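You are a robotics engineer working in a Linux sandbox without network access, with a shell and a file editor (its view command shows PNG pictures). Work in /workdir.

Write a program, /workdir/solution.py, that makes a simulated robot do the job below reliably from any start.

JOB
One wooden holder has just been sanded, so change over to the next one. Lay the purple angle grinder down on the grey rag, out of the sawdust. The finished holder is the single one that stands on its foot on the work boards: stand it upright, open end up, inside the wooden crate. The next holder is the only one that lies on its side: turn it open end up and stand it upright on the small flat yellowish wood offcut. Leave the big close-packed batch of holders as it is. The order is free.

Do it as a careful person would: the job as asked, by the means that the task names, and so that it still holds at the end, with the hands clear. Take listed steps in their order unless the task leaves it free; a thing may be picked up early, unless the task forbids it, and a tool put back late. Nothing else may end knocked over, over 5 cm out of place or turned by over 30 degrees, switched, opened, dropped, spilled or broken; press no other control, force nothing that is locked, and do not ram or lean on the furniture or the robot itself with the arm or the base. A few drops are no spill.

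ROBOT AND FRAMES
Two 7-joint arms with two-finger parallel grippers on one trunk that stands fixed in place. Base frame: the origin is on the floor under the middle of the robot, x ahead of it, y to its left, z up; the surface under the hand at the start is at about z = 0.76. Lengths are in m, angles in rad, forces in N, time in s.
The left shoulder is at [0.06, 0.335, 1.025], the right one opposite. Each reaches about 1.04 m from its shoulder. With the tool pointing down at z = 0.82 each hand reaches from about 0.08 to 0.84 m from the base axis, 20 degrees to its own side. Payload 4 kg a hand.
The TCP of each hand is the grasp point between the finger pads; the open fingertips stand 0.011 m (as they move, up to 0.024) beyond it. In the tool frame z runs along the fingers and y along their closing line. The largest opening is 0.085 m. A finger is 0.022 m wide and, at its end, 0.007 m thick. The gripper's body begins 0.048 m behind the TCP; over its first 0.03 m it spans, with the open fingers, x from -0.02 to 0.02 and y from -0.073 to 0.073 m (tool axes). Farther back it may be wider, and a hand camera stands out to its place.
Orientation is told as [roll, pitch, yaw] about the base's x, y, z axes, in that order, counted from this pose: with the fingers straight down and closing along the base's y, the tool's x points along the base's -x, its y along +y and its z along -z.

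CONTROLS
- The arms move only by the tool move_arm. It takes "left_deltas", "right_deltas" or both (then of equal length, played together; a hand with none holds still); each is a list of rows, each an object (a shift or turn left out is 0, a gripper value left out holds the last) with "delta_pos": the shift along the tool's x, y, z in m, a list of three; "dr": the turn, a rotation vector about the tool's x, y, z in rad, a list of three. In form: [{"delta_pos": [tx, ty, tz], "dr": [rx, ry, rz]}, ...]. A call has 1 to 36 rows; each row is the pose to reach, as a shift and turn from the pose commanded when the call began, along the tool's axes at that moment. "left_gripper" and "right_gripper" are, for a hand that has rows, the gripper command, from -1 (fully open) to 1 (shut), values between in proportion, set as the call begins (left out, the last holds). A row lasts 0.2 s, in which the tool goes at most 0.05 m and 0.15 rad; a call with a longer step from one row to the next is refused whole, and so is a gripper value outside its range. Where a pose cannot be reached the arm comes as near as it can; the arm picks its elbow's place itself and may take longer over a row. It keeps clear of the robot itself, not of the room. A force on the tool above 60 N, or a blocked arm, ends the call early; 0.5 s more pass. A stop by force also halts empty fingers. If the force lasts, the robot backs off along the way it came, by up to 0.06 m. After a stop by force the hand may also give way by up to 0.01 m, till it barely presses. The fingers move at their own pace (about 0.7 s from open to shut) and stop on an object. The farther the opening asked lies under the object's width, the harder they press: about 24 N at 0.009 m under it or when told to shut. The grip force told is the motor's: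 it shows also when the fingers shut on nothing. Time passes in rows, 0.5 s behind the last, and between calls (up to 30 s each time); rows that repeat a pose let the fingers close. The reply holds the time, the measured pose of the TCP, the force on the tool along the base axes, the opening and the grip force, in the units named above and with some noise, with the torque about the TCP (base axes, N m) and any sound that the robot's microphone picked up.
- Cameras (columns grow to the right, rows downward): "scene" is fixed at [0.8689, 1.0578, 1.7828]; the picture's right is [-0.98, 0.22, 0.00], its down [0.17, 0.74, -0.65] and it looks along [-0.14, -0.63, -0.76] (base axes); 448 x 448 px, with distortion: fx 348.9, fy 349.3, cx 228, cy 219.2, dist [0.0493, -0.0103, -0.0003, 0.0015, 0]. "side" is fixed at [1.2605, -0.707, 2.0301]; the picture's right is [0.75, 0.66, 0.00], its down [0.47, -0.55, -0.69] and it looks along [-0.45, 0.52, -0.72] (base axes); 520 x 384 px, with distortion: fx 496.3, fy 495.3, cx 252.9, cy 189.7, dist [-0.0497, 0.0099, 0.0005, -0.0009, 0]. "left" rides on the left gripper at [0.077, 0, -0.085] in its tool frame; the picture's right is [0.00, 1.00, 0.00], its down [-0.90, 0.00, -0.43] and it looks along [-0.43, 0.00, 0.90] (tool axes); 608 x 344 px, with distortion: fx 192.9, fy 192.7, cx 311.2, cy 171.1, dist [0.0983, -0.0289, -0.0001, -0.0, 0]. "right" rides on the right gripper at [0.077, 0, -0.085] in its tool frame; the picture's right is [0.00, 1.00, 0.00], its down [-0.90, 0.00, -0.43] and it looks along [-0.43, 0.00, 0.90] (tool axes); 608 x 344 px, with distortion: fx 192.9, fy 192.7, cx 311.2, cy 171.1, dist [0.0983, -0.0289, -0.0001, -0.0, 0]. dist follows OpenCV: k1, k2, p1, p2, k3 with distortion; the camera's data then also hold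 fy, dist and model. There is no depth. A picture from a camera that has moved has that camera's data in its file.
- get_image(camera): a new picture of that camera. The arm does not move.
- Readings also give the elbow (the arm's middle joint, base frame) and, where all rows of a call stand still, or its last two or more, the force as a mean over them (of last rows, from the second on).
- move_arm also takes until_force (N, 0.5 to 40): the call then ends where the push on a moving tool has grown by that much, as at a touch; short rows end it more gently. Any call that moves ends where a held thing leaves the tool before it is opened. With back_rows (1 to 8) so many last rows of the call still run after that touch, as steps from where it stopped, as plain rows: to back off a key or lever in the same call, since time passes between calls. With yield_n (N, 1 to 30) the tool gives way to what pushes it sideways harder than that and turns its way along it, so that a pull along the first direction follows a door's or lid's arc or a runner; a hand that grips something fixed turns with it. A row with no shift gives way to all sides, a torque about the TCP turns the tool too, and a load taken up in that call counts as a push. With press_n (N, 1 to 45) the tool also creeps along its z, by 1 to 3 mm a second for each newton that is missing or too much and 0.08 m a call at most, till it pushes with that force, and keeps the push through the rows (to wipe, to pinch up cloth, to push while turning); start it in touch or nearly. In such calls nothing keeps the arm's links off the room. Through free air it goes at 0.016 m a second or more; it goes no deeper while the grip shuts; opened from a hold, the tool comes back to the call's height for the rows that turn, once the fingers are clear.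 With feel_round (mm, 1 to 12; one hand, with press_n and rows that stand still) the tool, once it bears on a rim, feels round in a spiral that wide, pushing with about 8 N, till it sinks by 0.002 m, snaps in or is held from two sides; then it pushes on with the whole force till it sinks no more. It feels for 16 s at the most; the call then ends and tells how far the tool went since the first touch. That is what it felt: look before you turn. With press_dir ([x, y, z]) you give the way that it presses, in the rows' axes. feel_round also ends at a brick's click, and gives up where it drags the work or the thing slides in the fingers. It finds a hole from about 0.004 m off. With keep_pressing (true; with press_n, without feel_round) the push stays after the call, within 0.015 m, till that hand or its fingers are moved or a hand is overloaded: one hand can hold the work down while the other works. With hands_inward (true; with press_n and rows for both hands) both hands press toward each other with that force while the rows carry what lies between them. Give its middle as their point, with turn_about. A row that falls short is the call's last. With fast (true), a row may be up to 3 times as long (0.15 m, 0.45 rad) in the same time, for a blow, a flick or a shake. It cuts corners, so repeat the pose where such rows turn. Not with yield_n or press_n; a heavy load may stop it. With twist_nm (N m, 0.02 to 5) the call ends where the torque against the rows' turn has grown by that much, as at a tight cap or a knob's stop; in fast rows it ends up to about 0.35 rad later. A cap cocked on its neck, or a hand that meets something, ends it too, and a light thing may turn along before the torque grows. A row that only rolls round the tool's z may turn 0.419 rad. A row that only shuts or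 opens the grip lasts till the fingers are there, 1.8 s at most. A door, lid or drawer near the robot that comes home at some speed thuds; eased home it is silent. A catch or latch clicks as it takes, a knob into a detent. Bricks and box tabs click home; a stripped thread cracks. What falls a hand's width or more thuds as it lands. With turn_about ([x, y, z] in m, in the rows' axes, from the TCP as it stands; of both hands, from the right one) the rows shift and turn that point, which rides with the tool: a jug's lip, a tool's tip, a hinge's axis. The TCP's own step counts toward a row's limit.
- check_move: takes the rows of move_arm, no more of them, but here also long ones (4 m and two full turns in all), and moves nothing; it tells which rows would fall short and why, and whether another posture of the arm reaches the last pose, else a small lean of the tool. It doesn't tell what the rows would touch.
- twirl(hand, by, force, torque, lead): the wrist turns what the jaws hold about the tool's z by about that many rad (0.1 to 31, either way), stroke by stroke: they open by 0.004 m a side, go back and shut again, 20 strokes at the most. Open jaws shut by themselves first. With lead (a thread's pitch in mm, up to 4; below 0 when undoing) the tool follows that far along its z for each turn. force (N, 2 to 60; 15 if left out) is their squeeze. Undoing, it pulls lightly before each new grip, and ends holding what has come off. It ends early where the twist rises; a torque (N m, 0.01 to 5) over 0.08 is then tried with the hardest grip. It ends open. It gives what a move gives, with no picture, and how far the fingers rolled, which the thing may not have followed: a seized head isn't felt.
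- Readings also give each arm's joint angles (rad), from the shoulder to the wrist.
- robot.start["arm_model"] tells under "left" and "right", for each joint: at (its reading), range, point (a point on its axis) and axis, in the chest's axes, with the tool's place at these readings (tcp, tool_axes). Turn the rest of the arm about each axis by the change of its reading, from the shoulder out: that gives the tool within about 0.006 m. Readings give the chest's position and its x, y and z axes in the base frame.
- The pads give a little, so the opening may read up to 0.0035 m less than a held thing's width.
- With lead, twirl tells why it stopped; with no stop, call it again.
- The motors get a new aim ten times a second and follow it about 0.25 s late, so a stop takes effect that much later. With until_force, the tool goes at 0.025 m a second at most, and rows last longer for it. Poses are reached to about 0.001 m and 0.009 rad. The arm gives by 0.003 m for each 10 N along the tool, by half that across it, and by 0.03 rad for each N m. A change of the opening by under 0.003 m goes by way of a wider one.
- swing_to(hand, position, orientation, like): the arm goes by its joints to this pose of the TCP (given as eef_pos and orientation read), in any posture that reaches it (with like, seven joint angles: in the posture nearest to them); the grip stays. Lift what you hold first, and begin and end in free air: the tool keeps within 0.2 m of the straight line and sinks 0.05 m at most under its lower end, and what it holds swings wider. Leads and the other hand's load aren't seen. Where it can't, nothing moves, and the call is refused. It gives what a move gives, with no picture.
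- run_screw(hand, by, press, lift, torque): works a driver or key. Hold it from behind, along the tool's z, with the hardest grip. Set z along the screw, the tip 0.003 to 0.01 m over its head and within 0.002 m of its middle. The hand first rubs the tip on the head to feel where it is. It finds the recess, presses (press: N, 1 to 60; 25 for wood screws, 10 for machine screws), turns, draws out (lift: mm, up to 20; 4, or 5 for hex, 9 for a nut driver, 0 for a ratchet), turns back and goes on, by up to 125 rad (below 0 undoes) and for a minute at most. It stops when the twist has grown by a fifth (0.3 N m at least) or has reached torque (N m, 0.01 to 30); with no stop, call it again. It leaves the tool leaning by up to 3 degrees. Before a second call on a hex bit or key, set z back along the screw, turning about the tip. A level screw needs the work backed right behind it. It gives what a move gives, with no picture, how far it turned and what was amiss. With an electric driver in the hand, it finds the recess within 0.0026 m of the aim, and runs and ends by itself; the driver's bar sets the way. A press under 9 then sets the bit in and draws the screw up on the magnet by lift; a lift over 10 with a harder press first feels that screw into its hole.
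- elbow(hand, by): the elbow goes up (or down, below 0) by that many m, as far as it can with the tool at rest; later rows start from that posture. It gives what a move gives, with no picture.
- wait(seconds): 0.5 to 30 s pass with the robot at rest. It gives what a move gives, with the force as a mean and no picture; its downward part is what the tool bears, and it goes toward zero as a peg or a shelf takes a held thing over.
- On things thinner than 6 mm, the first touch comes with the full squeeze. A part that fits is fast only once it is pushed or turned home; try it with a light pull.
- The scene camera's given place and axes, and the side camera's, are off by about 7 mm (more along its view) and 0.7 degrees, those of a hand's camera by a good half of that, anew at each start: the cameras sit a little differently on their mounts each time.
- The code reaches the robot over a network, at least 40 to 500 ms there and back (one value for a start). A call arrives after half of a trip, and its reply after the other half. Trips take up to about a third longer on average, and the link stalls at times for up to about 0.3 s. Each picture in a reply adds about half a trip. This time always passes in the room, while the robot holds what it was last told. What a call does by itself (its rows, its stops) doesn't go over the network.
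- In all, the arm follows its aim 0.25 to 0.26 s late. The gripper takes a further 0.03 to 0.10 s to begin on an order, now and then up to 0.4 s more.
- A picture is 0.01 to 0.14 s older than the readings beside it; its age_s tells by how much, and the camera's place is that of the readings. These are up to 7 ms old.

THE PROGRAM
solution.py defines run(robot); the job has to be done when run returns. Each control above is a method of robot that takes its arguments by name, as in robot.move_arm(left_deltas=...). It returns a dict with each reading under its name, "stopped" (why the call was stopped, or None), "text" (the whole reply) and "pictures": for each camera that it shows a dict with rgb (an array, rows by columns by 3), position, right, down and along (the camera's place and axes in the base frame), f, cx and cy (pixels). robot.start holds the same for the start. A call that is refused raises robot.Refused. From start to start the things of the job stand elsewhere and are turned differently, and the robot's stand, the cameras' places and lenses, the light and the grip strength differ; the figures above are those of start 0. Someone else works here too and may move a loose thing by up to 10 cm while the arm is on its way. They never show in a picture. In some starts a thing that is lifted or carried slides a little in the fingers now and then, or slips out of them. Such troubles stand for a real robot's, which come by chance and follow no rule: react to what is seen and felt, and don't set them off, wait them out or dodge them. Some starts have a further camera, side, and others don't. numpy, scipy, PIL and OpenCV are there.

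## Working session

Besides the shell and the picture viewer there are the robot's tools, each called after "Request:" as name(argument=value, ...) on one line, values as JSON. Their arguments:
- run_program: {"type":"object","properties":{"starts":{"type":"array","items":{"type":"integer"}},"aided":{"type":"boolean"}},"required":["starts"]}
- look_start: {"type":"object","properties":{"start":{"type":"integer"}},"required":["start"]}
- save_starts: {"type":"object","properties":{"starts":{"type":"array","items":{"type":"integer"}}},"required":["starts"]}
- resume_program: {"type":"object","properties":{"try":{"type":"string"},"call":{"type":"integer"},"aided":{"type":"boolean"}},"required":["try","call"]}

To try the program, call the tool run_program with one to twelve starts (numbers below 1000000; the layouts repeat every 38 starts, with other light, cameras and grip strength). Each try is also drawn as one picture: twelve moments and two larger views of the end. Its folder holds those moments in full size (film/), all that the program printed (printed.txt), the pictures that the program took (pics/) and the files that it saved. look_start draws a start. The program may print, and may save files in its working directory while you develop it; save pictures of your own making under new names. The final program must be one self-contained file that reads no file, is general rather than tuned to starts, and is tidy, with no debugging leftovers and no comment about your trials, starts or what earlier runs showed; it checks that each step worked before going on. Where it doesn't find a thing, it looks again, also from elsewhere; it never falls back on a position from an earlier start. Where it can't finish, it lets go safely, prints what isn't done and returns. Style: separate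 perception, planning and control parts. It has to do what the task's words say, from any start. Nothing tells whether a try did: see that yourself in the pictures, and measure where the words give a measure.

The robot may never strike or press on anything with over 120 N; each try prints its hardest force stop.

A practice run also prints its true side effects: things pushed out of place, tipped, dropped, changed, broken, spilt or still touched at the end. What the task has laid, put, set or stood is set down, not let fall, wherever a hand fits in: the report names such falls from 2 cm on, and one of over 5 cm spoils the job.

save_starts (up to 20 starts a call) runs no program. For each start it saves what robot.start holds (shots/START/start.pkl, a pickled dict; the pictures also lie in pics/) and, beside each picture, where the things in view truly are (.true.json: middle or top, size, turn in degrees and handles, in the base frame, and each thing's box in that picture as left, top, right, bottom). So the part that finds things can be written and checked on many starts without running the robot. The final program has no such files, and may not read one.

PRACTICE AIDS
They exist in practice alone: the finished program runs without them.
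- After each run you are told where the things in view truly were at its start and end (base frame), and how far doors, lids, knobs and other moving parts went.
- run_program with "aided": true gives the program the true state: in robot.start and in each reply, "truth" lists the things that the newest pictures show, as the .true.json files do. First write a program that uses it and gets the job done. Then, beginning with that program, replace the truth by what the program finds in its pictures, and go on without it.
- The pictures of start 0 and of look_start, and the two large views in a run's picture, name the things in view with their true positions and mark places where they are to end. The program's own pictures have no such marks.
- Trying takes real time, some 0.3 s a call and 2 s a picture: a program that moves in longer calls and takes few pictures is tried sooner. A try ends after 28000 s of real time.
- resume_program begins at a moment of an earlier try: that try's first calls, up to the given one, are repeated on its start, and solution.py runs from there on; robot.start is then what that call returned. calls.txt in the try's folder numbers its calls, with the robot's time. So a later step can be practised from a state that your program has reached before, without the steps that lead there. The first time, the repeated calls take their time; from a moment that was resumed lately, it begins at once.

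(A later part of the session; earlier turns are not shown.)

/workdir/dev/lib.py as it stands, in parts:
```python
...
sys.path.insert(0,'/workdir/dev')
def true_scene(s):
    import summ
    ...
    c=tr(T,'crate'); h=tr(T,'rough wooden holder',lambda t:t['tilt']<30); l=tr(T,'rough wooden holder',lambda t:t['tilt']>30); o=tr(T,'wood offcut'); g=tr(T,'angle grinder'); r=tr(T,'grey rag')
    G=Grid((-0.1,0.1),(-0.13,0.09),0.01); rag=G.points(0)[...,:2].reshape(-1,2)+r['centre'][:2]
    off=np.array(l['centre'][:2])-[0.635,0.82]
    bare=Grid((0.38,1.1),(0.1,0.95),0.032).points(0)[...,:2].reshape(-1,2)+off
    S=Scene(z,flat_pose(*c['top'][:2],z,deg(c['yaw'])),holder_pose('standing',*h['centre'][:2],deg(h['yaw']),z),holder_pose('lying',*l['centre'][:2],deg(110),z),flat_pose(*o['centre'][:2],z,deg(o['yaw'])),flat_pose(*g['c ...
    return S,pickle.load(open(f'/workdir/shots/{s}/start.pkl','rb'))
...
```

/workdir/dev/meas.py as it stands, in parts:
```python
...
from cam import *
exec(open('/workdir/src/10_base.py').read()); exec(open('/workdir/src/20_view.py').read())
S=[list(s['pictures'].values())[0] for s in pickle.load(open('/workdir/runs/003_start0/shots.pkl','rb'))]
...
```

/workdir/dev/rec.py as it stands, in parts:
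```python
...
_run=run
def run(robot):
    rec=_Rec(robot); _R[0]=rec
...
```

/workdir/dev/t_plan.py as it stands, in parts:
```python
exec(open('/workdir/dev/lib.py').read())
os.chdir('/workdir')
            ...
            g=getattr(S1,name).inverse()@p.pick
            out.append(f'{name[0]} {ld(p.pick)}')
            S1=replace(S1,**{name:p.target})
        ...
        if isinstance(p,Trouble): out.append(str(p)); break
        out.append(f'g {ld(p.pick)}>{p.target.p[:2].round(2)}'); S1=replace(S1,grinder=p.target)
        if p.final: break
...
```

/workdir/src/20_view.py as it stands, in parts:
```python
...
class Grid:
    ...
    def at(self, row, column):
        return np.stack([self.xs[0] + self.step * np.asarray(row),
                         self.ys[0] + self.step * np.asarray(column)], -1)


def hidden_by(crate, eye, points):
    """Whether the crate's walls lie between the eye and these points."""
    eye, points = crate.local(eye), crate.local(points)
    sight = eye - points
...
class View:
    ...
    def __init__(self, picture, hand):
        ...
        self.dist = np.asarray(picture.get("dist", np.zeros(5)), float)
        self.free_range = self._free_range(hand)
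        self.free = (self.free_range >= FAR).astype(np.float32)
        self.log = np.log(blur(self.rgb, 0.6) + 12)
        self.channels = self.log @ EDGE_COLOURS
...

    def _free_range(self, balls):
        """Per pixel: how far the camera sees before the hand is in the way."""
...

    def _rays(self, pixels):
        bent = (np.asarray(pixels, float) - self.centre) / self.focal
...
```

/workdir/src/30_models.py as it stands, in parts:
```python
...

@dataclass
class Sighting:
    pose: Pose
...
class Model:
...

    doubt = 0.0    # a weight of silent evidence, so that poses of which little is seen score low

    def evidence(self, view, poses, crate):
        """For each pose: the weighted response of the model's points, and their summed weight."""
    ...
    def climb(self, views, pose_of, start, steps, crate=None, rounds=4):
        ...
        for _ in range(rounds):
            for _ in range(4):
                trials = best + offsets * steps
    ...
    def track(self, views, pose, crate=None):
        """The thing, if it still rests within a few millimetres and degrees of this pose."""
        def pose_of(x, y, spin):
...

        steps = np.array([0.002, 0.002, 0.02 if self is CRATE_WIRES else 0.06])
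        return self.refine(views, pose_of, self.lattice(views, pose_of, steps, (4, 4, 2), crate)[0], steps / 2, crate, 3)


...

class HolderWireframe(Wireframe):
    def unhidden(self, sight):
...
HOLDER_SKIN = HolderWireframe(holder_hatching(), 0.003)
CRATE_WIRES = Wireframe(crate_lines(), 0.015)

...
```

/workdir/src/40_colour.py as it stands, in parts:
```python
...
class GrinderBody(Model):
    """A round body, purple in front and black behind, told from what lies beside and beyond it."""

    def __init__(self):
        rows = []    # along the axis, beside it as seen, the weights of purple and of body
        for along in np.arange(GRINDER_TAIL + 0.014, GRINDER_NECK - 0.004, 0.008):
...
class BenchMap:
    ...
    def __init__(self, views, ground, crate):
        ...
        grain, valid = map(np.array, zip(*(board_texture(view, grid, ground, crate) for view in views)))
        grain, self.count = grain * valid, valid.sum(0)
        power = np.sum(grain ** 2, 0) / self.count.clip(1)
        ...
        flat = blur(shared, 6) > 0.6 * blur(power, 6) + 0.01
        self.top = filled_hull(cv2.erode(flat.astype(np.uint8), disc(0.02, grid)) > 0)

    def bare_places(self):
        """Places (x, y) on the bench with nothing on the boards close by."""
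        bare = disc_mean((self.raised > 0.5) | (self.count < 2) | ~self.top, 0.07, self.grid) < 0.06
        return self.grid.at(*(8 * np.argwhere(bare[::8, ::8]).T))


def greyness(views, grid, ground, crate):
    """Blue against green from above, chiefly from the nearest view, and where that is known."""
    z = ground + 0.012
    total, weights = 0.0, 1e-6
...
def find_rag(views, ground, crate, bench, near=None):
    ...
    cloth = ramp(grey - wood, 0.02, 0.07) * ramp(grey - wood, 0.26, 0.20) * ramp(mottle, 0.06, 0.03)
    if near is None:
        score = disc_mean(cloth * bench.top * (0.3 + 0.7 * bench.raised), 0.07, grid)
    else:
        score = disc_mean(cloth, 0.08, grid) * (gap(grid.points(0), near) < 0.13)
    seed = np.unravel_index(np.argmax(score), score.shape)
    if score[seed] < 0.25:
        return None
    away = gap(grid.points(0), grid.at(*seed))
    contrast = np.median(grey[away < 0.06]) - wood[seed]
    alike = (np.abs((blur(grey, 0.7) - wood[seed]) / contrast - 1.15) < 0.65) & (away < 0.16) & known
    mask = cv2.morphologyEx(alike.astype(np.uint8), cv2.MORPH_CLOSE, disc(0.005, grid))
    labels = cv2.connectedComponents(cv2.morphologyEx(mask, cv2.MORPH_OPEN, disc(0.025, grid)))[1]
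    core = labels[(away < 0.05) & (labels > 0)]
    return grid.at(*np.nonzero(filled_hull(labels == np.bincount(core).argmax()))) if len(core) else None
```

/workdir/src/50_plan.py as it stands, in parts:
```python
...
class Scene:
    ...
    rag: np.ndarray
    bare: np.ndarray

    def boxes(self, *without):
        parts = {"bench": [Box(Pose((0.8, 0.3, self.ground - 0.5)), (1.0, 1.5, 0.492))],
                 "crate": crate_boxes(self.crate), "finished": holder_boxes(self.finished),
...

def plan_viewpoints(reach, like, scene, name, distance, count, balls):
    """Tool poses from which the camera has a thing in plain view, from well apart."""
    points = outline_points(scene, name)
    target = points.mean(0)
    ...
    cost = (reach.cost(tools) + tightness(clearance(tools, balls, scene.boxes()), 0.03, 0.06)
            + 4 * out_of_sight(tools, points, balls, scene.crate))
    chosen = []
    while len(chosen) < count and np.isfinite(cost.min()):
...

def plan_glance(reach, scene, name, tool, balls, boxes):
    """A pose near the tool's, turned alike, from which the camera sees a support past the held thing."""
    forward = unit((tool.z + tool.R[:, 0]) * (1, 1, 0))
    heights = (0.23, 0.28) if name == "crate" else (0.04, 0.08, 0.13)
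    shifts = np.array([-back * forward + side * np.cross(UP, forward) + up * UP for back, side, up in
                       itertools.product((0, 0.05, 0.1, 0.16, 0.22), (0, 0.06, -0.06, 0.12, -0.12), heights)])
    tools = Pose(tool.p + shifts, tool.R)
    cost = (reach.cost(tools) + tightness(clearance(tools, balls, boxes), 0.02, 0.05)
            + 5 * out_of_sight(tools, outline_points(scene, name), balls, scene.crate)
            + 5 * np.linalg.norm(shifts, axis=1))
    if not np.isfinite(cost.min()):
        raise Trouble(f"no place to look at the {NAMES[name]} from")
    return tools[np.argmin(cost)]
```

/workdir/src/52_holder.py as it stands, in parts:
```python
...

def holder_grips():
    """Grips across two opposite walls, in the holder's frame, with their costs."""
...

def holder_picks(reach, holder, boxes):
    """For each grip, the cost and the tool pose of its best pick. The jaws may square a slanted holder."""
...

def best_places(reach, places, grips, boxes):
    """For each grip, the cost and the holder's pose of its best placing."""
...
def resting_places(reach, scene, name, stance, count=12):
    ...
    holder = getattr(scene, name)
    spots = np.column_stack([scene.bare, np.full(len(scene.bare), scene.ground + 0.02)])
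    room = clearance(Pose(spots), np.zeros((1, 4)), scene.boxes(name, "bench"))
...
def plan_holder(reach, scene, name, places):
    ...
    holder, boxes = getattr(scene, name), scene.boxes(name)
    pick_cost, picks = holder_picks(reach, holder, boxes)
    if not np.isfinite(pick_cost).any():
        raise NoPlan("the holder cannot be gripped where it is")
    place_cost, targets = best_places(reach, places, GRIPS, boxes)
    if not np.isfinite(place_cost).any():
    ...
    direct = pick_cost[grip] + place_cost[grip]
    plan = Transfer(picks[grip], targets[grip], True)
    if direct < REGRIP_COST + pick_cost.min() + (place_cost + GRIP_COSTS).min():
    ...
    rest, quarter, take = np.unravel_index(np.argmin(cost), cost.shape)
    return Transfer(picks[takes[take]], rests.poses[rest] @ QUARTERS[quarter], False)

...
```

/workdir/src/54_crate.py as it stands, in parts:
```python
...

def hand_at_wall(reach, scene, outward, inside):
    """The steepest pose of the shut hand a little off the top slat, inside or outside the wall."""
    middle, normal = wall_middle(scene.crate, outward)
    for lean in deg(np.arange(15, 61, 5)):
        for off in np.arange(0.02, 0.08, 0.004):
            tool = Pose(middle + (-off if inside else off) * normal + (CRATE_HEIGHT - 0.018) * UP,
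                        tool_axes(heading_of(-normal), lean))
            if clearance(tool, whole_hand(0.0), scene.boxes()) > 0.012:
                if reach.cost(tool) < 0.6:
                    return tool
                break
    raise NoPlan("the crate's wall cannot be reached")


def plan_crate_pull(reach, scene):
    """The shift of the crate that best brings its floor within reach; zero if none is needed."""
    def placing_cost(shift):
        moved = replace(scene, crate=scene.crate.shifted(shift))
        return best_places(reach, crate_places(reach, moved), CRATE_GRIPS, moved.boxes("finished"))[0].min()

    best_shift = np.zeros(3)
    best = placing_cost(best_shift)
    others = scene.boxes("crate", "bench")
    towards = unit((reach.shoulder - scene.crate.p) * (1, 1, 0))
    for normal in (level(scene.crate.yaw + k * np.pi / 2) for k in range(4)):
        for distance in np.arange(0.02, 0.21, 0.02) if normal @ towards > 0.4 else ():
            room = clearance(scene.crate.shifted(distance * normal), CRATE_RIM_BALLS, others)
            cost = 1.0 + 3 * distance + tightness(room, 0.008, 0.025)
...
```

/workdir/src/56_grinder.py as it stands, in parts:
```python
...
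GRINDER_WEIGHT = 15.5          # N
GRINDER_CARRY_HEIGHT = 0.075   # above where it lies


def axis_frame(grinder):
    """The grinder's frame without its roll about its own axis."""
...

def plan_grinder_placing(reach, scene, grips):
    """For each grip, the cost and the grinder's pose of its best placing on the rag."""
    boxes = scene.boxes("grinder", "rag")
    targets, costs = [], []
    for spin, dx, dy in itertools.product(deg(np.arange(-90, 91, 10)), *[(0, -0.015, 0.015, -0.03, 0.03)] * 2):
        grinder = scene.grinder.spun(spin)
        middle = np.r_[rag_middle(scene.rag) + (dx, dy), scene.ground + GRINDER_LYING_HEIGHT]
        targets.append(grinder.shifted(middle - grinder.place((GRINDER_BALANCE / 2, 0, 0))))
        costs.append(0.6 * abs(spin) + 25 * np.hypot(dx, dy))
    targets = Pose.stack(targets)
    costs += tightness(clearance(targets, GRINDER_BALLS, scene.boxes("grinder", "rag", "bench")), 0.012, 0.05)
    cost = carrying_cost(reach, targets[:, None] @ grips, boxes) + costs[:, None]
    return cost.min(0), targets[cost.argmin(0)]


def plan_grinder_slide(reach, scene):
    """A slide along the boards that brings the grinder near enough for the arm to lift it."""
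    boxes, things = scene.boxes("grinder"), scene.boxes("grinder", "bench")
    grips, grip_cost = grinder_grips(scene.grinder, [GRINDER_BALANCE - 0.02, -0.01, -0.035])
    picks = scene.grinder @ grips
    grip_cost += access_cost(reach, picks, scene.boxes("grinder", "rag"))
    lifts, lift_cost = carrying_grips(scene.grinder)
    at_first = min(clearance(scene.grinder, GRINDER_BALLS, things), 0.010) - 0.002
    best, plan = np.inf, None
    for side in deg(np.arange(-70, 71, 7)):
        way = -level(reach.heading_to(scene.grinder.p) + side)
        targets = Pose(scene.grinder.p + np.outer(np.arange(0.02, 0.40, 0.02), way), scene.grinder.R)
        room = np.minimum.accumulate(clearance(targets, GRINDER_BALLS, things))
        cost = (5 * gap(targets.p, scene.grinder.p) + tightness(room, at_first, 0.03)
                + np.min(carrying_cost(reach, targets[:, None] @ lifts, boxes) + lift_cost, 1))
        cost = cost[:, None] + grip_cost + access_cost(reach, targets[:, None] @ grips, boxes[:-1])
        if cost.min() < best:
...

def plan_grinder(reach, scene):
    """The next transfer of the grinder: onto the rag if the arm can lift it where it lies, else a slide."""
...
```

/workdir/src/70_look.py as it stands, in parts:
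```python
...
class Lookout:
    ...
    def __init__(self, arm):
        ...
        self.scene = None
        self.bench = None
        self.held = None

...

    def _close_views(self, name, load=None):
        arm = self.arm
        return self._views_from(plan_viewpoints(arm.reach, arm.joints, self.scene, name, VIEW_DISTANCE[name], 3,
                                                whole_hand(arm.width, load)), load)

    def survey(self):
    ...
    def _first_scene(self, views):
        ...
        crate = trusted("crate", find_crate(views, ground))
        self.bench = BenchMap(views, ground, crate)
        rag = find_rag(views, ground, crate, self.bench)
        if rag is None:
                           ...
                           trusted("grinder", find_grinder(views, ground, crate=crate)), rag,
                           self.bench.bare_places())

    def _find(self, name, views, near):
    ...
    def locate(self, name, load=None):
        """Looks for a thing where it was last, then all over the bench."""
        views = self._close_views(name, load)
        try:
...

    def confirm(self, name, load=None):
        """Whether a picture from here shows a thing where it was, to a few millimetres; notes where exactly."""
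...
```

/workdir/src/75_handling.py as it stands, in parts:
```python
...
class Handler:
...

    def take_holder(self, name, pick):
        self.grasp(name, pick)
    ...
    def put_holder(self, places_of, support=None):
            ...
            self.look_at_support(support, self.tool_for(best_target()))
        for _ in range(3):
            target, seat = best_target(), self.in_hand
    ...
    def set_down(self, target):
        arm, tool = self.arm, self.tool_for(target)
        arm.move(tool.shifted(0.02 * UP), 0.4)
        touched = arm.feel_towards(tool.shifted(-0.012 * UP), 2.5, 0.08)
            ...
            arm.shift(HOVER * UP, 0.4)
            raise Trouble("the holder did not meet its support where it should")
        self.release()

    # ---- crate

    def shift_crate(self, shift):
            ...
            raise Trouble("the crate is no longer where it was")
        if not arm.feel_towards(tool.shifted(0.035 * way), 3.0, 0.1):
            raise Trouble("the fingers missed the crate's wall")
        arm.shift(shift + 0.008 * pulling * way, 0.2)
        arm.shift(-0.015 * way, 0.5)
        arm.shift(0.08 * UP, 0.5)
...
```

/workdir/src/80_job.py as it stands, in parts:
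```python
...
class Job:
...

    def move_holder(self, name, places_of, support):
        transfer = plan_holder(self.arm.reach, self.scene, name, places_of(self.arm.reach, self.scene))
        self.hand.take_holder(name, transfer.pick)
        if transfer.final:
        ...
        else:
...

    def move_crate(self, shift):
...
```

```bash
cd /workdir && python3 - <<'E'
def edit(f,*pairs):
    s=open(f).read()
    for a,b in pairs:
        assert s.count(a)==1,(f,a,s.count(a))
        s=s.replace(a,b)
    open(f,'w').write(s)
def cut(f,start,end,new):
    s=open(f).read(); a=s.index(start); b=len(s) if end is None else s.index(end,a)
    open(f,'w').write(s[:a]+new+s[b:])

# ---- views: screening by balls
edit('src/20_view.py',
('''        self.free_range = self._free_range(hand)
        self.free = (self.free_range >= FAR).astype(np.float32)
''','''        self.free_range = np.pad(np.full(np.subtract(self.rgb.shape[:2], 6), FAR, np.float32), 3)
        self._screen(CAMERA_IN_TOOL.local(hand[:, :3]), hand[:, 3])
'''),
('''        return np.stack([self.xs[0] + self.step * np.asarray(row),
                         self.ys[0] + self.step * np.asarray(column)], -1)
''','''        return np.stack([self.xs[0] + self.step * np.asarray(row),
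                         self.ys[0] + self.step * np.asarray(column)], -1)

    def read(self, image, points):
        """The values of an image of this raster at some points."""
        return sample(image, (np.asarray(points)[..., 1::-1] - (self.ys[0], self.xs[0])) / self.step)
'''))
cut('src/20_view.py','    def _free_range','    def _rays','''    def _screen(self, centres, radii):
        """Notes for each pixel how far the camera sees before one of these balls, in its frame, is in the way."""
        size = self.rgb.shape[1::-1]
        rays = self._rays(np.stack(np.meshgrid(*map(np.arange, size)), -1)[::2, ::2])
        rays /= np.linalg.norm(rays, axis=-1, keepdims=True)
        reach = np.full(rays.shape[:2], FAR, np.float32)
        for centre, radius in zip(centres, radii + 0.007):
            distance = np.linalg.norm(centre)
            if centre[2] > 0 and distance > radius:
                reach[(rays @ centre > np.sqrt(distance ** 2 - radius ** 2)) & (reach > distance)] = distance
        self.free_range = np.minimum(self.free_range, cv2.resize(reach, size, interpolation=cv2.INTER_NEAREST))
        self.free = (self.free_range >= FAR).astype(np.float32)

    def screened(self, balls):
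        """The same view without what lies behind these balls."""
        view = copy.copy(self)
        view._screen(self.pose.local(balls[:, :3]), balls[:, 3])
        return view

''')

# ---- tracking steps
edit('src/30_models.py',
('''    doubt = 0.0    # a weight of silent evidence, so that poses of which little is seen score low
''','''    doubt = 0.0    # a weight of silent evidence, so that poses of which little is seen score low
    track_steps = (0.002, 0.002, 0.06)
'''),
('''        """The thing, if it still rests within a few millimetres and degrees of this pose."""''',
 '''        """The thing, if it still rests within a few steps of this pose."""'''),
('''        steps = np.array([0.002, 0.002, 0.02 if self is CRATE_WIRES else 0.06])
        return self.refine(views, pose_of, self.lattice(views, pose_of, steps, (4, 4, 2), crate)[0], steps / 2, crate, 3)
''','''        steps = np.array(self.track_steps)
        start = self.lattice(views, pose_of, steps, (4, 4, 2), crate)[0]
        return self.refine(views, pose_of, start, steps / 2, crate, 3)
'''),
('''class HolderWireframe(Wireframe):''','''class CrateWireframe(Wireframe):
    track_steps = (0.002, 0.002, 0.015)


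class HolderWireframe(Wireframe):'''),
("CRATE_WIRES = Wireframe(","CRATE_WIRES = CrateWireframe("))

# ---- bench map, rag
edit('src/40_colour.py',
('''told from what lies beside and beyond it."""
''','''told from what lies beside and beyond it."""

    track_steps = (0.012, 0.012, 0.08)
'''))
cut('src/40_colour.py','        self.top = filled_hull(','def greyness','''        self.top = filled_hull(cv2.erode(flat.astype(np.uint8), disc(0.02, grid)) > 0)
        self.inwards = grid.step * cv2.distanceTransform(np.pad(self.top, 1).astype(np.uint8), cv2.DIST_L2, 5)[1:-1, 1:-1]
        bare = disc_mean((self.raised > 0.5) | (self.count < 2) | ~self.top, 0.07, grid) < 0.06
        self.bare = grid.at(*(8 * np.argwhere(bare[::8, ::8]).T))    # places (x, y) with nothing close by

    def margin(self, points):
        """How far these points lie inside the edges of the bench."""
        return self.grid.read(self.inwards, points)


''')
s=open('src/40_colour.py').read()
s=s.replace("self.count","count").replace("grain, count = grain * valid, valid.sum(0)","grain, count = grain * valid, valid.sum(0)")
open('src/40_colour.py','w').write(s)
cut('src/40_colour.py','    if near is None:\n        score = disc_mean(cloth',None,'''    if near is None:
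        score = disc_mean(cloth * bench.top * (0.3 + 0.7 * bench.raised), 0.07, grid)
    else:
        score = disc_mean(cloth * known, 0.09, grid) / disc_mean(known, 0.09, grid).clip(0.4)
        score *= gap(grid.points(0), near) < 0.13
    seed = np.unravel_index(np.argmax(score), score.shape)
    if score[seed] < 0.25:
        return None
    away = gap(grid.points(0), grid.at(*seed))
    contrast = np.median(grey[(away < 0.09) & (cloth * known > 0.2)]) - wood[seed]
    alike = (np.abs((blur(grey, 0.7) - wood[seed]) / contrast - 1.15) < 0.65) & (away < 0.16) & known
    alike = cv2.morphologyEx(alike.astype(np.uint8), cv2.MORPH_CLOSE, disc(0.005, grid))
    covered = ~known & (away < 0.07)
    labels = cv2.connectedComponents(cv2.morphologyEx(alike | covered, cv2.MORPH_OPEN, disc(0.022, grid)))[1]
    core = labels[(away < 0.05) & (labels > 0)]
    if not len(core):
        return None
    return grid.at(*np.nonzero(filled_hull(labels == np.bincount(core).argmax())))
''')

# ---- scene, viewpoints, glance, slides
edit('src/50_plan.py',
("    bare: np.ndarray\n","    bench: BenchMap\n"),
('''    def boxes(self, *without):''','''    def boxes(self, *without):
        """Boxes round all that a hand must keep clear of, but for the parts named."""'''),
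('''def plan_viewpoints(reach, like, scene, name, distance, count, balls):
    """Tool poses from which the camera has a thing in plain view, from well apart."""
''','''def brink_cost(scene, points):
    """What is carried is kept over the bench, where it can be picked up again if it slips."""
    return 4 * ramp(scene.bench.margin(points), 0.07, 0.0)


def plan_viewpoints(reach, like, scene, name, distance, count, opening, load):
    """Tool poses from which the camera has a thing in plain view, from well apart."""
    balls = whole_hand(opening, load)
'''),
('''            + 4 * out_of_sight(tools, points, balls, scene.crate))
    chosen''','''            + 4 * out_of_sight(tools, points, balls, scene.crate) + (load is not None) * brink_cost(scene, tools.p))
    chosen'''))
cut('src/50_plan.py','def plan_glance',None,'''def plan_glance(reach, scene, name, tool, balls, boxes):
    """A pose near the tool's from which the camera sees a support past the held thing."""
    forward = unit((tool.z + tool.R[:, 0]) * (1, 1, 0))
    across = np.cross(UP, forward)
    heights = (0.23, 0.28) if name == "crate" else (0.04, 0.08, 0.13)
    options, detours = [], []
    for back, side, up, yaw, dip in itertools.product((0, 0.06, 0.12, 0.18), (0, 0.08, -0.08), heights,
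                                                      deg((0, 22, -22, 45, -45)), deg((0, 20, 40, 55))):
        shift = side * across - back * forward + up * UP
        options.append(Pose(tool.p + shift, turn(yaw * UP) @ turn(dip * across) @ tool.R))
        detours.append(4 * np.linalg.norm(shift) + 0.8 * np.hypot(yaw, dip))
    tools = Pose.stack(options)
    cost = (reach.cost(tools) + tightness(clearance(tools, balls, boxes), 0.02, 0.05) + brink_cost(scene, tools.p)
            + 10 * out_of_sight(tools, outline_points(scene, name), balls, scene.crate) + detours)
    if not np.isfinite(cost.min()):
        raise Trouble(f"no place to look at the {NAMES[name]} from")
    return tools[np.argmin(cost)]


@dataclass
class Transfer:
    """Take a thing with the tool at `pick` and bring it to `target`: by a "slide", to a "rest", or to its "place"."""

    pick: Pose
    target: Pose
    kind: str


def plan_slide(reach, scene, name, balls, picks, pick_costs, onward_cost):
    """A straight slide of a thing along the boards, to where the cost of going on with it is least."""
    thing, boxes, things = getattr(scene, name), scene.boxes(name), scene.boxes(name, "bench")
    grips = thing.inverse() @ picks
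    at_first = min(clearance(thing, balls, things), 0.010) - 0.002
    best, plan = np.inf, None
    for heading in deg(np.arange(0, 360, 7.5)):
        targets = Pose(thing.p + np.outer(np.arange(0.02, 0.36, 0.02), level(heading)), thing.R)
        room = np.minimum.accumulate(clearance(targets, balls, things))
        cost = 5 * gap(targets.p, thing.p) + tightness(room, at_first, 0.03) + brink_cost(scene, targets.p)
        hopeful = cost + pick_costs.min() < best
        if not hopeful.any():
            continue
        targets = targets[hopeful]
        cost = ((cost[hopeful] + onward_cost(targets))[:, None] + pick_costs
                + access_cost(reach, targets[:, None] @ grips, scene.boxes(name, "rag")))
        if cost.min() < best:
            best = cost.min()
            target, grip = np.unravel_index(np.argmin(cost), cost.shape)
            plan = Transfer(picks[grip], targets[target], "slide")
    if plan is None:
        raise NoPlan(f"the {NAMES[name]} cannot be lifted where it is, and there is no room to slide it")
    return plan
'''.replace("thing, boxes, things = getattr(scene, name), scene.boxes(name), scene.boxes(name, \"bench\")","thing, things = getattr(scene, name), scene.boxes(name, \"bench\")"))

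# ---- holder plans
cut('src/52_holder.py','@dataclass\nclass Transfer','def holder_grips','')
cut('src/52_holder.py','def holder_picks','def best_places','''def holder_picks(reach, holder, boxes, slants):
    """For each grip, the cost and the tool pose of its best pick; it may be turned by one of the slants."""
    best, picks = np.full(len(GRIPS), np.inf), Pose(GRIPS.p, GRIPS.R)
    hand = hand_balls(MAX_OPENING)
    for slant, k in itertools.product(slants, range(4)):
        tools = holder @ QUARTERS[k] @ GRIPS
        tools, slant_cost = Pose(tools.p, turn(slant) @ tools.R), 8 * np.linalg.norm(slant)
        usable = from_above(tools) & (best > slant_cost)
        if not usable.any():
            continue
        tools, cost = tools[usable], np.full(len(GRIPS), np.inf)
        room = np.min([clearance(tools.backed(back), hand, holder_boxes(holder))
                       for back in np.arange(0, 0.06, 0.01)], 0)
        cost[usable] = (access_cost(reach, tools, boxes) + tightness(room, 0.002, 0.007) + slant_cost
                        + 0.6 * ramp(tools.R[:, 2, 0], 0.0, -0.5))
        better = cost < best
        best[better] = cost[better]
        picks.p[better], picks.R[better] = tools.p[better[usable]], tools.R[better[usable]]
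    return best + GRIP_COSTS, picks


def plan_holder_slide(reach, scene, name):
    """For a holder that cannot be gripped squarely where it is: a slide in a slanted grip to where it can."""
    holder, boxes = getattr(scene, name), scene.boxes(name)
    angles = deg((0, 6, -6, 12, -12, 16, -16, 20, -20, 25, -25))
    rolls = angles if stance_of(holder) == "lying" else [0.0]
    costs, picks = holder_picks(reach, holder, boxes, [spin * UP + roll * holder.z for spin in angles for roll in rolls])
    if not np.isfinite(costs).any():
        raise NoPlan("the holder cannot be gripped where it is")

    def onward_cost(targets):
        clutter = np.min(gap(targets.p[:, None], scene.bench.bare), 1, initial=0.1) * ~in_crate(scene.crate, targets.p)
        return np.min(holder_access(reach, targets, GRIPS[::3], boxes) + GRIP_COSTS[::3], (1, 2)) + 20 * clutter

    few = np.argsort(costs)[:8]
    return plan_slide(reach, scene, name, HOLDER_BALLS, picks[few], costs[few], onward_cost)


''')
edit('src/52_holder.py',
("np.column_stack([scene.bare, np.full(len(scene.bare), scene.ground + 0.02)])","np.column_stack([scene.bench.bare, np.full(len(scene.bench.bare), scene.ground + 0.02)])"),
('''    pick_cost, picks = holder_picks(reach, holder, boxes)
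    if not np.isfinite(pick_cost).any():
        raise NoPlan("the holder cannot be gripped where it is")
''','''    pick_cost, picks = holder_picks(reach, holder, boxes, np.outer(deg((0, 4, -4, 8, -8)), UP))
    if not np.isfinite(pick_cost).any():
        return plan_holder_slide(reach, scene, name)
'''),
("targets[grip], True)",'targets[grip], "place")'),
("QUARTERS[quarter], False)",'QUARTERS[quarter], "rest")'))

# ---- crate
cut('src/54_crate.py','def hand_at_wall','def plan_crate_pull','''def hand_at_wall(reach, scene, outward, inside):
    """A pose of the shut hand a little off the top slat, inside or outside the wall, as steep as it can reach."""
    middle, normal = wall_middle(scene.crate, outward)
    aside = wrap(reach.heading_to(middle) - heading_of(-normal))
    options, costs = [], []
    for lean, share, off in itertools.product(deg(np.arange(15, 56, 5)), (0, 0.3, 0.6, 1), np.arange(0.02, 0.085, 0.004)):
        options.append(Pose(middle + (-off if inside else off) * normal + (CRATE_HEIGHT - 0.018) * UP,
                            tool_axes(heading_of(-normal) + share * aside, lean)))
        costs.append(lean + 0.3 * abs(share * aside) + 5 * off)
    tools = Pose.stack(options)
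    cost = reach.cost(tools) + costs + tightness(clearance(tools, whole_hand(0.0), scene.boxes()), 0.008, 0.009)
    if not np.isfinite(cost.min()):
        raise NoPlan("the crate's wall cannot be reached")
    return tools[np.argmin(cost)]


def can_draw(reach, scene, outward):
    try:
        hand_at_wall(reach, scene, outward, True)
    except NoPlan:
        return False
    return True


''')
edit('src/54_crate.py',
('''        for distance in np.arange(0.02, 0.21, 0.02) if normal @ towards > 0.4 else ():
''','''        if normal @ towards < 0.4 or not can_draw(reach, scene, normal):
            continue
        for distance in np.arange(0.02, 0.21, 0.02):
'''))

# ---- grinder
cut('src/56_grinder.py','def plan_grinder_placing','def plan_grinder(','''def plan_grinder_placing(reach, scene, grips):
    """For each grip, the cost and the grinder's pose of its best placing: with as much of it on the cloth as may be."""
    outline = cv2.convexHull(scene.rag.astype(np.float32))
    targets, costs = [], []
    for spin, dx, dy in itertools.product(deg(np.arange(-70, 91, 10)), *[np.linspace(-0.03, 0.03, 7)] * 2):
        target = Pose((*(rag_middle(scene.rag) + (dx, dy)), scene.ground + GRINDER_LYING_HEIGHT),
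                      scene.grinder.spun(spin).R)
        margins = [cv2.pointPolygonTest(outline, (x, y), True) for x, y, _ in target.place(GRINDER_BEARINGS)]
        targets.append(target)
        costs.append(0.3 * abs(spin) + 15 * np.hypot(dx, dy) + ramp(np.array(margins), 0.015, -0.035).sum())
    targets, things = Pose.stack(targets), scene.boxes("grinder", "rag", "bench")
    costs += (tightness(clearance(targets, GRINDER_BALLS, things), 0.012, 0.05)
              + 2 * ramp(clearance(targets, CORD_BALLS, things), 0.04, -0.02))
    cost = carrying_cost(reach, targets[:, None] @ grips, scene.boxes("grinder", "rag")) + costs[:, None]
    return cost.min(0), targets[cost.argmin(0)]


def plan_grinder_slide(reach, scene):
    """A slide that brings the grinder near enough for the arm to lift it."""
    lifts, lift_cost = carrying_grips(scene.grinder)

    def onward_cost(targets):
        return np.min(carrying_cost(reach, targets[:, None] @ lifts, scene.boxes("grinder")) + lift_cost, 1)

    grips, costs = grinder_grips(scene.grinder, [GRINDER_BALANCE - 0.02, -0.01, -0.035])
    picks = scene.grinder @ grips
    costs += access_cost(reach, picks, scene.boxes("grinder", "rag"))
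    return plan_slide(reach, scene, "grinder", GRINDER_BALLS, picks, costs, onward_cost)


''')
edit('src/56_grinder.py',
('''GRINDER_CARRY_HEIGHT = 0.075   # above where it lies
''','''GRINDER_CARRY_HEIGHT = 0.075   # above where it lies
GRINDER_BEARINGS = np.array([GRINDER_PAD, (GRINDER_TAIL + 0.025, 0, 0), (GRINDER_NECK, 0, 0)])
CORD_BALLS = np.array([(GRINDER_TAIL - back, 0, 0, radius) for back, radius in ((0.03, 0.02), (0.07, 0.04))])
'''),
("targets[grip], True)",'targets[grip], "place")'))

# ---- lookout
edit('src/70_look.py',
("        self.bench = None\n",""),
("        self.bench = BenchMap(views, ground, crate)\n        rag = find_rag(views, ground, crate, self.bench)","        bench = BenchMap(views, ground, crate)\n        rag = find_rag(views, ground, crate, bench)"),
(''', rag,
                           self.bench.bare_places())''',", rag, bench)"),
('''    def _close_views(self, name, load=None):
        arm = self.arm
        return self._views_from(plan_viewpoints(arm.reach, arm.joints, self.scene, name, VIEW_DISTANCE[name], 3,
                                                whole_hand(arm.width, load)), load)
''','''    def _close_views(self, name, count, load=None):
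        arm = self.arm
        return self._views_from(plan_viewpoints(arm.reach, arm.joints, self.scene, name, VIEW_DISTANCE[name], count,
                                                arm.width, load), load)
'''),
("views = self._close_views(name, load)","views = self._close_views(name, 3, load)"))
cut('src/70_look.py','    def confirm',None,'''    def confirm(self, name, load=None, views=None):
        """Whether a picture from here shows a thing where it was, to a centimetre or so; notes where exactly."""
        known, crate = getattr(self.scene, name), None if name == "crate" else self.scene.crate
        sighting = MODELS[name].track(views or [self.arm.look(load)], known, crate)
        if sighting.score < LEAST_SCORE[name] or gap(sighting.pose.p, known.p) > 0.015:
            return False
        setattr(self.scene, name, sighting.pose)
        return True

    def inspect(self, name):
        """Goes to see whether a thing is still where it was, and finds it if not."""
        if not self.confirm(name, views=self._close_views(name, 1)):
            self.locate(name)

    def locate_rag(self):
        scene = self.scene
        grinder = balls_in(scene.grinder, GRINDER_BALLS)
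        views = [view.screened(grinder) for view in self._close_views("rag", 2)]
        rag = find_rag(views, scene.ground, scene.crate, scene.bench, rag_middle(scene.rag))
        if rag is None:
            views = self._tour(SURVEY)
            scene.bench = BenchMap(views, scene.ground, scene.crate)
            rag = find_rag(views, scene.ground, scene.crate, scene.bench)
        if rag is None:
            raise Trouble("the rag is not seen")
        scene.rag = rag
''')

# ---- handling
edit('src/75_handling.py',
('''    def take_holder(self, name, pick):''','''    def slide_holder(self, target):
        """Moves the held holder just clear of the boards, turned as it is, and sets it down again."""
        arm = self.arm
        end = arm.pose.shifted(target.p - getattr(self.scene, self.held).p)
        arm.shift(0.015 * UP, 0.3)
        arm.move(end.shifted(0.015 * UP), 0.4)
        self.check_hold()
        arm.feel_towards(end.shifted(-0.015 * UP), 2.5, 0.08)
        self.release()

    def take_holder(self, name, pick):'''),
('''        arm, tool = self.arm, self.tool_for(target)
''','''        arm, name, tool = self.arm, self.held, self.tool_for(target)
'''),
('''            raise Trouble("the holder did not meet its support where it should")
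        self.release()
''','''            raise Trouble("the holder did not meet its support where it should")
        self.release()
        setattr(self.scene, name, target)
'''),
("tool.shifted(0.035 * way), 3.0, 0.1)","tool.shifted(0.06 * way), 3.0, 0.1)"),
('''        arm.shift(shift + 0.008 * pulling * way, 0.2)
''','''        with suppress(Trouble):
            arm.shift(shift + 0.008 * pulling * way, 0.2)
'''))

# ---- job
cut('src/80_job.py','    def move_holder','    def move_crate','''    def move_holder(self, name, places_of, support):
        hand, reach = self.hand, self.arm.reach
        transfer = plan_holder(reach, self.scene, name, places_of(reach, self.scene))
        if transfer.kind == "slide":
            hand.grasp(name, transfer.pick)
            hand.slide_holder(transfer.target)
            return self.lookout.locate(name)
        hand.take_holder(name, transfer.pick)
        if transfer.kind == "rest":
            hand.put_holder(lambda reach, scene: Places(Pose.stack([transfer.target]), np.zeros(1)))
        else:
            hand.put_holder(places_of, support)
        if not self.lookout.confirm(name):
            self.lookout.locate(name)

''')
edit('src/80_job.py',
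('''crate_places, "crate")
        self.lookout.locate("finished")
''','''crate_places, "crate")
'''),
('''offcut_places, "offcut")
        self.lookout.locate("next")
''','''offcut_places, "offcut")
'''),
("np.linalg.norm(self.crate_drawn) < 0.02","np.linalg.norm(self.crate_drawn) < 0.025"),
('''        self.lookout.locate_rag()
        transfer = plan_grinder''','''        transfer = plan_grinder'''),
('''        if transfer.final:
            self.hand.carry_grinder(transfer.target)
        else:
            self.hand.slide_grinder(transfer.target)
        self.lookout.locate("grinder")
''','''        if transfer.kind == "slide":
            self.hand.slide_grinder(transfer.target)
        else:
            self.hand.carry_grinder(transfer.target)
        self.lookout.locate("grinder")
        self.lookout.locate_rag()
'''),
("gap(self.scene.grinder.place((GRINDER_BALANCE / 2, 0, 0)), rag_middle(self.scene.rag)) < 0.05","gap(self.scene.grinder.p, rag_middle(self.scene.rag)) < 0.055"))
cut('src/80_job.py','    def run(self)','def run(robot)','''    def undone(self):
        return [step for step in self.steps if self.scene is None or not step.is_done()]

    def work(self):
        for arm in (self.arm, self.idle_arm):
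            arm.move(arm.high(arm.pose))
        for arm in (self.idle_arm, self.arm):
            arm.swing(arm.home)
        self.lookout.survey()
        for _ in range(ROUNDS):
            for step in self.steps:
                try:
                    self.work_on(step)
                except Trouble as trouble:
                    print(f"Putting off {step.goal}: {trouble}.")
            for name in ("next", "finished"):
                self.lookout.inspect(name)
            if not self.undone():
                return

    def run(self):
        try:
            self.work()
        except Trouble as trouble:
            print(f"Giving up: {trouble}.")
        if self.scene is not None:
            with suppress(Trouble):
                self.hand.let_go_safely()
                self.hand.travel(self.arm.home)
        for step in self.undone():
            print(f"Not done: {step.goal}.")


''')
s=open('dev/rec.py').read().replace("r.final","r.kind").replace("'Putt',","'Putt','Giv',"); open('dev/rec.py','w').write(s)
s=open('dev/lib.py').read()
s=s.replace("rag,bare)","rag,FakeBench(bare,off))").replace("def true_scene(s):",'''class FakeBench:
    def __init__(s,bare,off): s.bare,s.off=bare,off
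    def margin(s,p): p=np.asarray(p)[...,:2]-s.off; return np.minimum(np.minimum(p[...,0]-0.325,1.13-p[...,0]),1.05-p[...,1])
def true_scene(s):''')
s=s.replace("G=Grid((-0.1,0.1),(-0.13,0.09),0.01); rag=G.points(0)[...,:2].reshape(-1,2)+r['centre'][:2]","G=Grid((-0.15,0.15),(-0.2,0.15),0.004); rag=G.points(0)[...,:2].reshape(-1,2); O=(np.array([[.725,.086],[.695,.205],[.645,.28],[.535,.275],[.511,.043]])-[.6,.189]).astype(np.float32); rag=np.array([p for p in rag if cv2.pointPolygonTest(O,tuple(p),False)>0])+r['centre'][:2]")
open('dev/lib.py','w').write(s)
s=open('dev/t_plan.py').read().replace("p.final","p.kind=='place'").replace("out.append(f'{name[0]} {ld(p.pick)}')","out.append(f'{name[0]} {p.kind} {ld(p.pick)} s{np.degrees(np.arccos(np.abs(g.inverse().R[1,:2]).max().clip(0,1))):.0f}')").replace(">{p.target.p[:2].round(2)}'",">{p.target.p[:2].round(3)} {np.degrees(p.target.yaw):.0f}'").replace("range(3)","range(4)"); open('dev/t_plan.py','w').write(s)
E
./build.sh dev/rec.py && (python3 dev/t_plan.py 0 2 4 21 22 25 > /tmp/a.txt 2>&1 & python3 dev/t_plan.py 5 12 15 16 23 24 > /tmp/b.txt 2>&1; wait; cat /tmp/a.txt /tmp/b.txt)
```

```text
2329 solution.py
0 | pull 0.00 1s | f rest (1.01,0.23,0.88 h-29 l60^) s0 | f place (0.89,0.26,0.88 h-45 l40^) s0 | n rest (0.64,0.80,0.81 h106 l23^) s4 | n place (0.51,0.77,0.81 h-75 l7v) s0 | g (0.73,-0.04,0.82 h-4 l15^)>[ 0.566 -0.012] -4 | g (0.60,-0.01,0.82 h-4 l20^)>[0.598 0.141] 46 17s
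2 | pull 0.10 8s | f place (0.76,0.23,0.88 h-32 l40^) s0 | n rest (0.64,0.80,0.82 h110 l33^) s0 | n place (0.57,0.68,0.81 h-90 l7v) s0 | g (0.73,-0.04,0.82 h-4 l15^)>[ 0.566 -0.012] -4 | g (0.60,-0.01,0.82 h-4 l20^)>[0.608 0.161] -54 24s
4 | pull 0.18 6s | f place (0.86,0.19,0.88 h38 l35^) s0 | n slide (0.69,0.84,0.82 h91 l44^) s14 | n rest (0.63,0.80,0.82 h110 l33^) s0 | n place (0.43,0.85,0.81 h-75 l7v) s0 | g (0.78,0.02,0.82 h-4 l20^)>[0.574 0.013] -4 | g (0.60,0.01,0.82 h-4 l15^)>[0.648 0.211] -54 25s
21 | pull 0.00 1s | f rest (1.04,0.17,0.85 h-23 l70^) s0 | f place (0.92,0.20,0.88 h-15 l45^) s0 | n rest (0.64,0.80,0.82 h110 l33^) s0 | n place (0.59,0.77,0.82 h-60 l7^) s0 | g (0.73,-0.04,0.82 h-4 l15^)>[ 0.566 -0.012] -4 | g (0.60,-0.01,0.82 h-4 l20^)>[0.608 0.161] -54 16s
22 | pull 0.00 1s | f place (0.93,0.23,0.88 h-32 l40^) s0 | n slide (0.69,0.82,0.83 h67 l18^) s12 | n rest (0.62,0.77,0.81 h110 l13^) s0 | n place (0.59,0.64,0.81 h-150 l7v) s0 | g (0.78,-0.04,0.82 h-4 l20^)>[ 0.534 -0.038] -4 | g (0.56,-0.04,0.82 h-4 l20^)>[0.648 0.161] -54 17s
25 | pull 0.00 1s | f rest (1.05,0.20,0.88 h-18 l65^) s4 | f place (0.89,0.20,0.88 h-15 l35^) s0 | n rest (0.64,0.80,0.81 h110 l23^) s0 | n place (0.51,0.77,0.81 h-75 l7v) s0 | g (0.73,-0.04,0.82 h-4 l15^)>[ 0.566 -0.012] -4 | g (0.60,-0.01,0.82 h-4 l15^)>[0.608 0.161] -54 18s
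5 | pull 0.00 4s | f place (0.90,0.29,0.88 h40 l45^) s0 | n slide (0.64,0.82,0.83 h85 l14^) s6 | n rest (0.58,0.84,0.81 h110 l13^) s0 | n place (0.44,0.87,0.83 h-30 l17^) s0 | g (0.73,-0.03,0.82 h-4 l15^)>[ 0.566 -0.011] -4 | g (0.60,-0.01,0.82 h-4 l20^)>[0.608 0.161] -54 29s
12 | pull 0.00 1s | f place (0.84,0.15,0.88 h44 l40^) s0 | n rest (0.64,0.80,0.82 h110 l33^) s0 | n place (0.56,0.77,0.82 h-60 l7^) s0 | g (0.73,-0.03,0.82 h-4 l15^)>[ 0.566 -0.011] -4 | g (0.60,-0.01,0.82 h-4 l15^)>[0.598 0.141] 46 16s
15 | pull 0.00 1s | f place (0.88,0.13,0.88 h31 l40^) s8 | n rest (0.64,0.80,0.82 h110 l33^) s0 | n place (0.56,0.77,0.82 h-60 l7^) s0 | g (0.73,-0.04,0.82 h-4 l15^)>[ 0.566 -0.012] -4 | g (0.60,-0.01,0.82 h-4 l20^)>[0.608 0.161] -54 17s
16 | pull 0.12 5s | f rest (1.00,0.18,0.85 h18 l70^) s0 | f place (0.89,0.26,0.88 h0 l35^) s0 | n rest (0.64,0.80,0.82 h110 l33^) s0 | n place (0.57,0.74,0.81 h-75 l7v) s0 | g (0.73,-0.04,0.82 h-4 l15^)>[ 0.566 -0.012] -4 | g (0.60,-0.01,0.82 h-4 l15^)>[0.608 0.161] -54 24s
23 | pull 0.00 1s | f rest (1.02,0.15,0.87 h-37 l80^) s4 | f place (0.89,0.21,0.88 h-30 l45^) s0 | n rest (0.64,0.77,0.81 h110 l13^) s0 | n place (0.57,0.75,0.81 h-75 l7v) s0 | g (0.73,-0.09,0.82 h-4 l20^)>[ 0.484 -0.088] -4 | g (0.51,-0.09,0.82 h-4 l15^)>[0.608 0.111] -54 14s
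24 | pull 0.06 2s | f place (0.95,0.22,0.88 h-44 l50^) s4 | n rest (0.64,0.77,0.81 h110 l13^) s0 | n place (0.51,0.79,0.81 h-90 l7v) s0 | g (0.73,-0.08,0.82 h-4 l20^)>[ 0.484 -0.087] -4 | g (0.51,-0.09,0.82 h-4 l15^)>[0.608 0.111] -54 16s
```

```bash
cd /workdir && ls && ls src dev runs && wc -l src/* && cat build.sh
```

```text
__pycache__
build.sh
dev
pics
runs
shots
solution.py
src
start0
dev:
cam.py
collect.py
exp1.py
lib.py
m.png
m2.png
meas.py
rec.py
sheet.py
summ.py
summ2.py
t_cal.py
t_col.py
t_find.py
t_find2.py
t_gr.py
t_gr2.py
t_held.py
t_held2.py
t_held3.py
t_held4.py
t_ik.py
t_off.py
t_plan.py
t_rag.py
t_wall.py

runs:
003_start0
004_start0
004_start11
004_start13
004_start2
004_start4
004_start5
005_start0
006_start0
007_start0
008_start0
009_start14
010_start1
011_start0
011_start2

src:
10_base.py
20_view.py
30_models.py
40_colour.py
50_plan.py
52_holder.py
54_crate.py
56_grinder.py
60_arm.py
70_look.py
75_handling.py
80_job.py
   201 src/10_base.py
   257 src/20_view.py
   311 src/30_models.py
   160 src/40_colour.py
   362 src/50_plan.py
   173 src/52_holder.py
    66 src/54_crate.py
    82 src/56_grinder.py
   164 src/60_arm.py
   127 src/70_look.py
   210 src/75_handling.py
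   145 src/80_job.py
  2258 total
#!/bin/bash
# build.sh [extra files]: concatenates the parts into solution.py
cd /workdir; cat src/*.py "$@" > solution.py; python3 -m py_compile solution.py && wc -l solution.py
```

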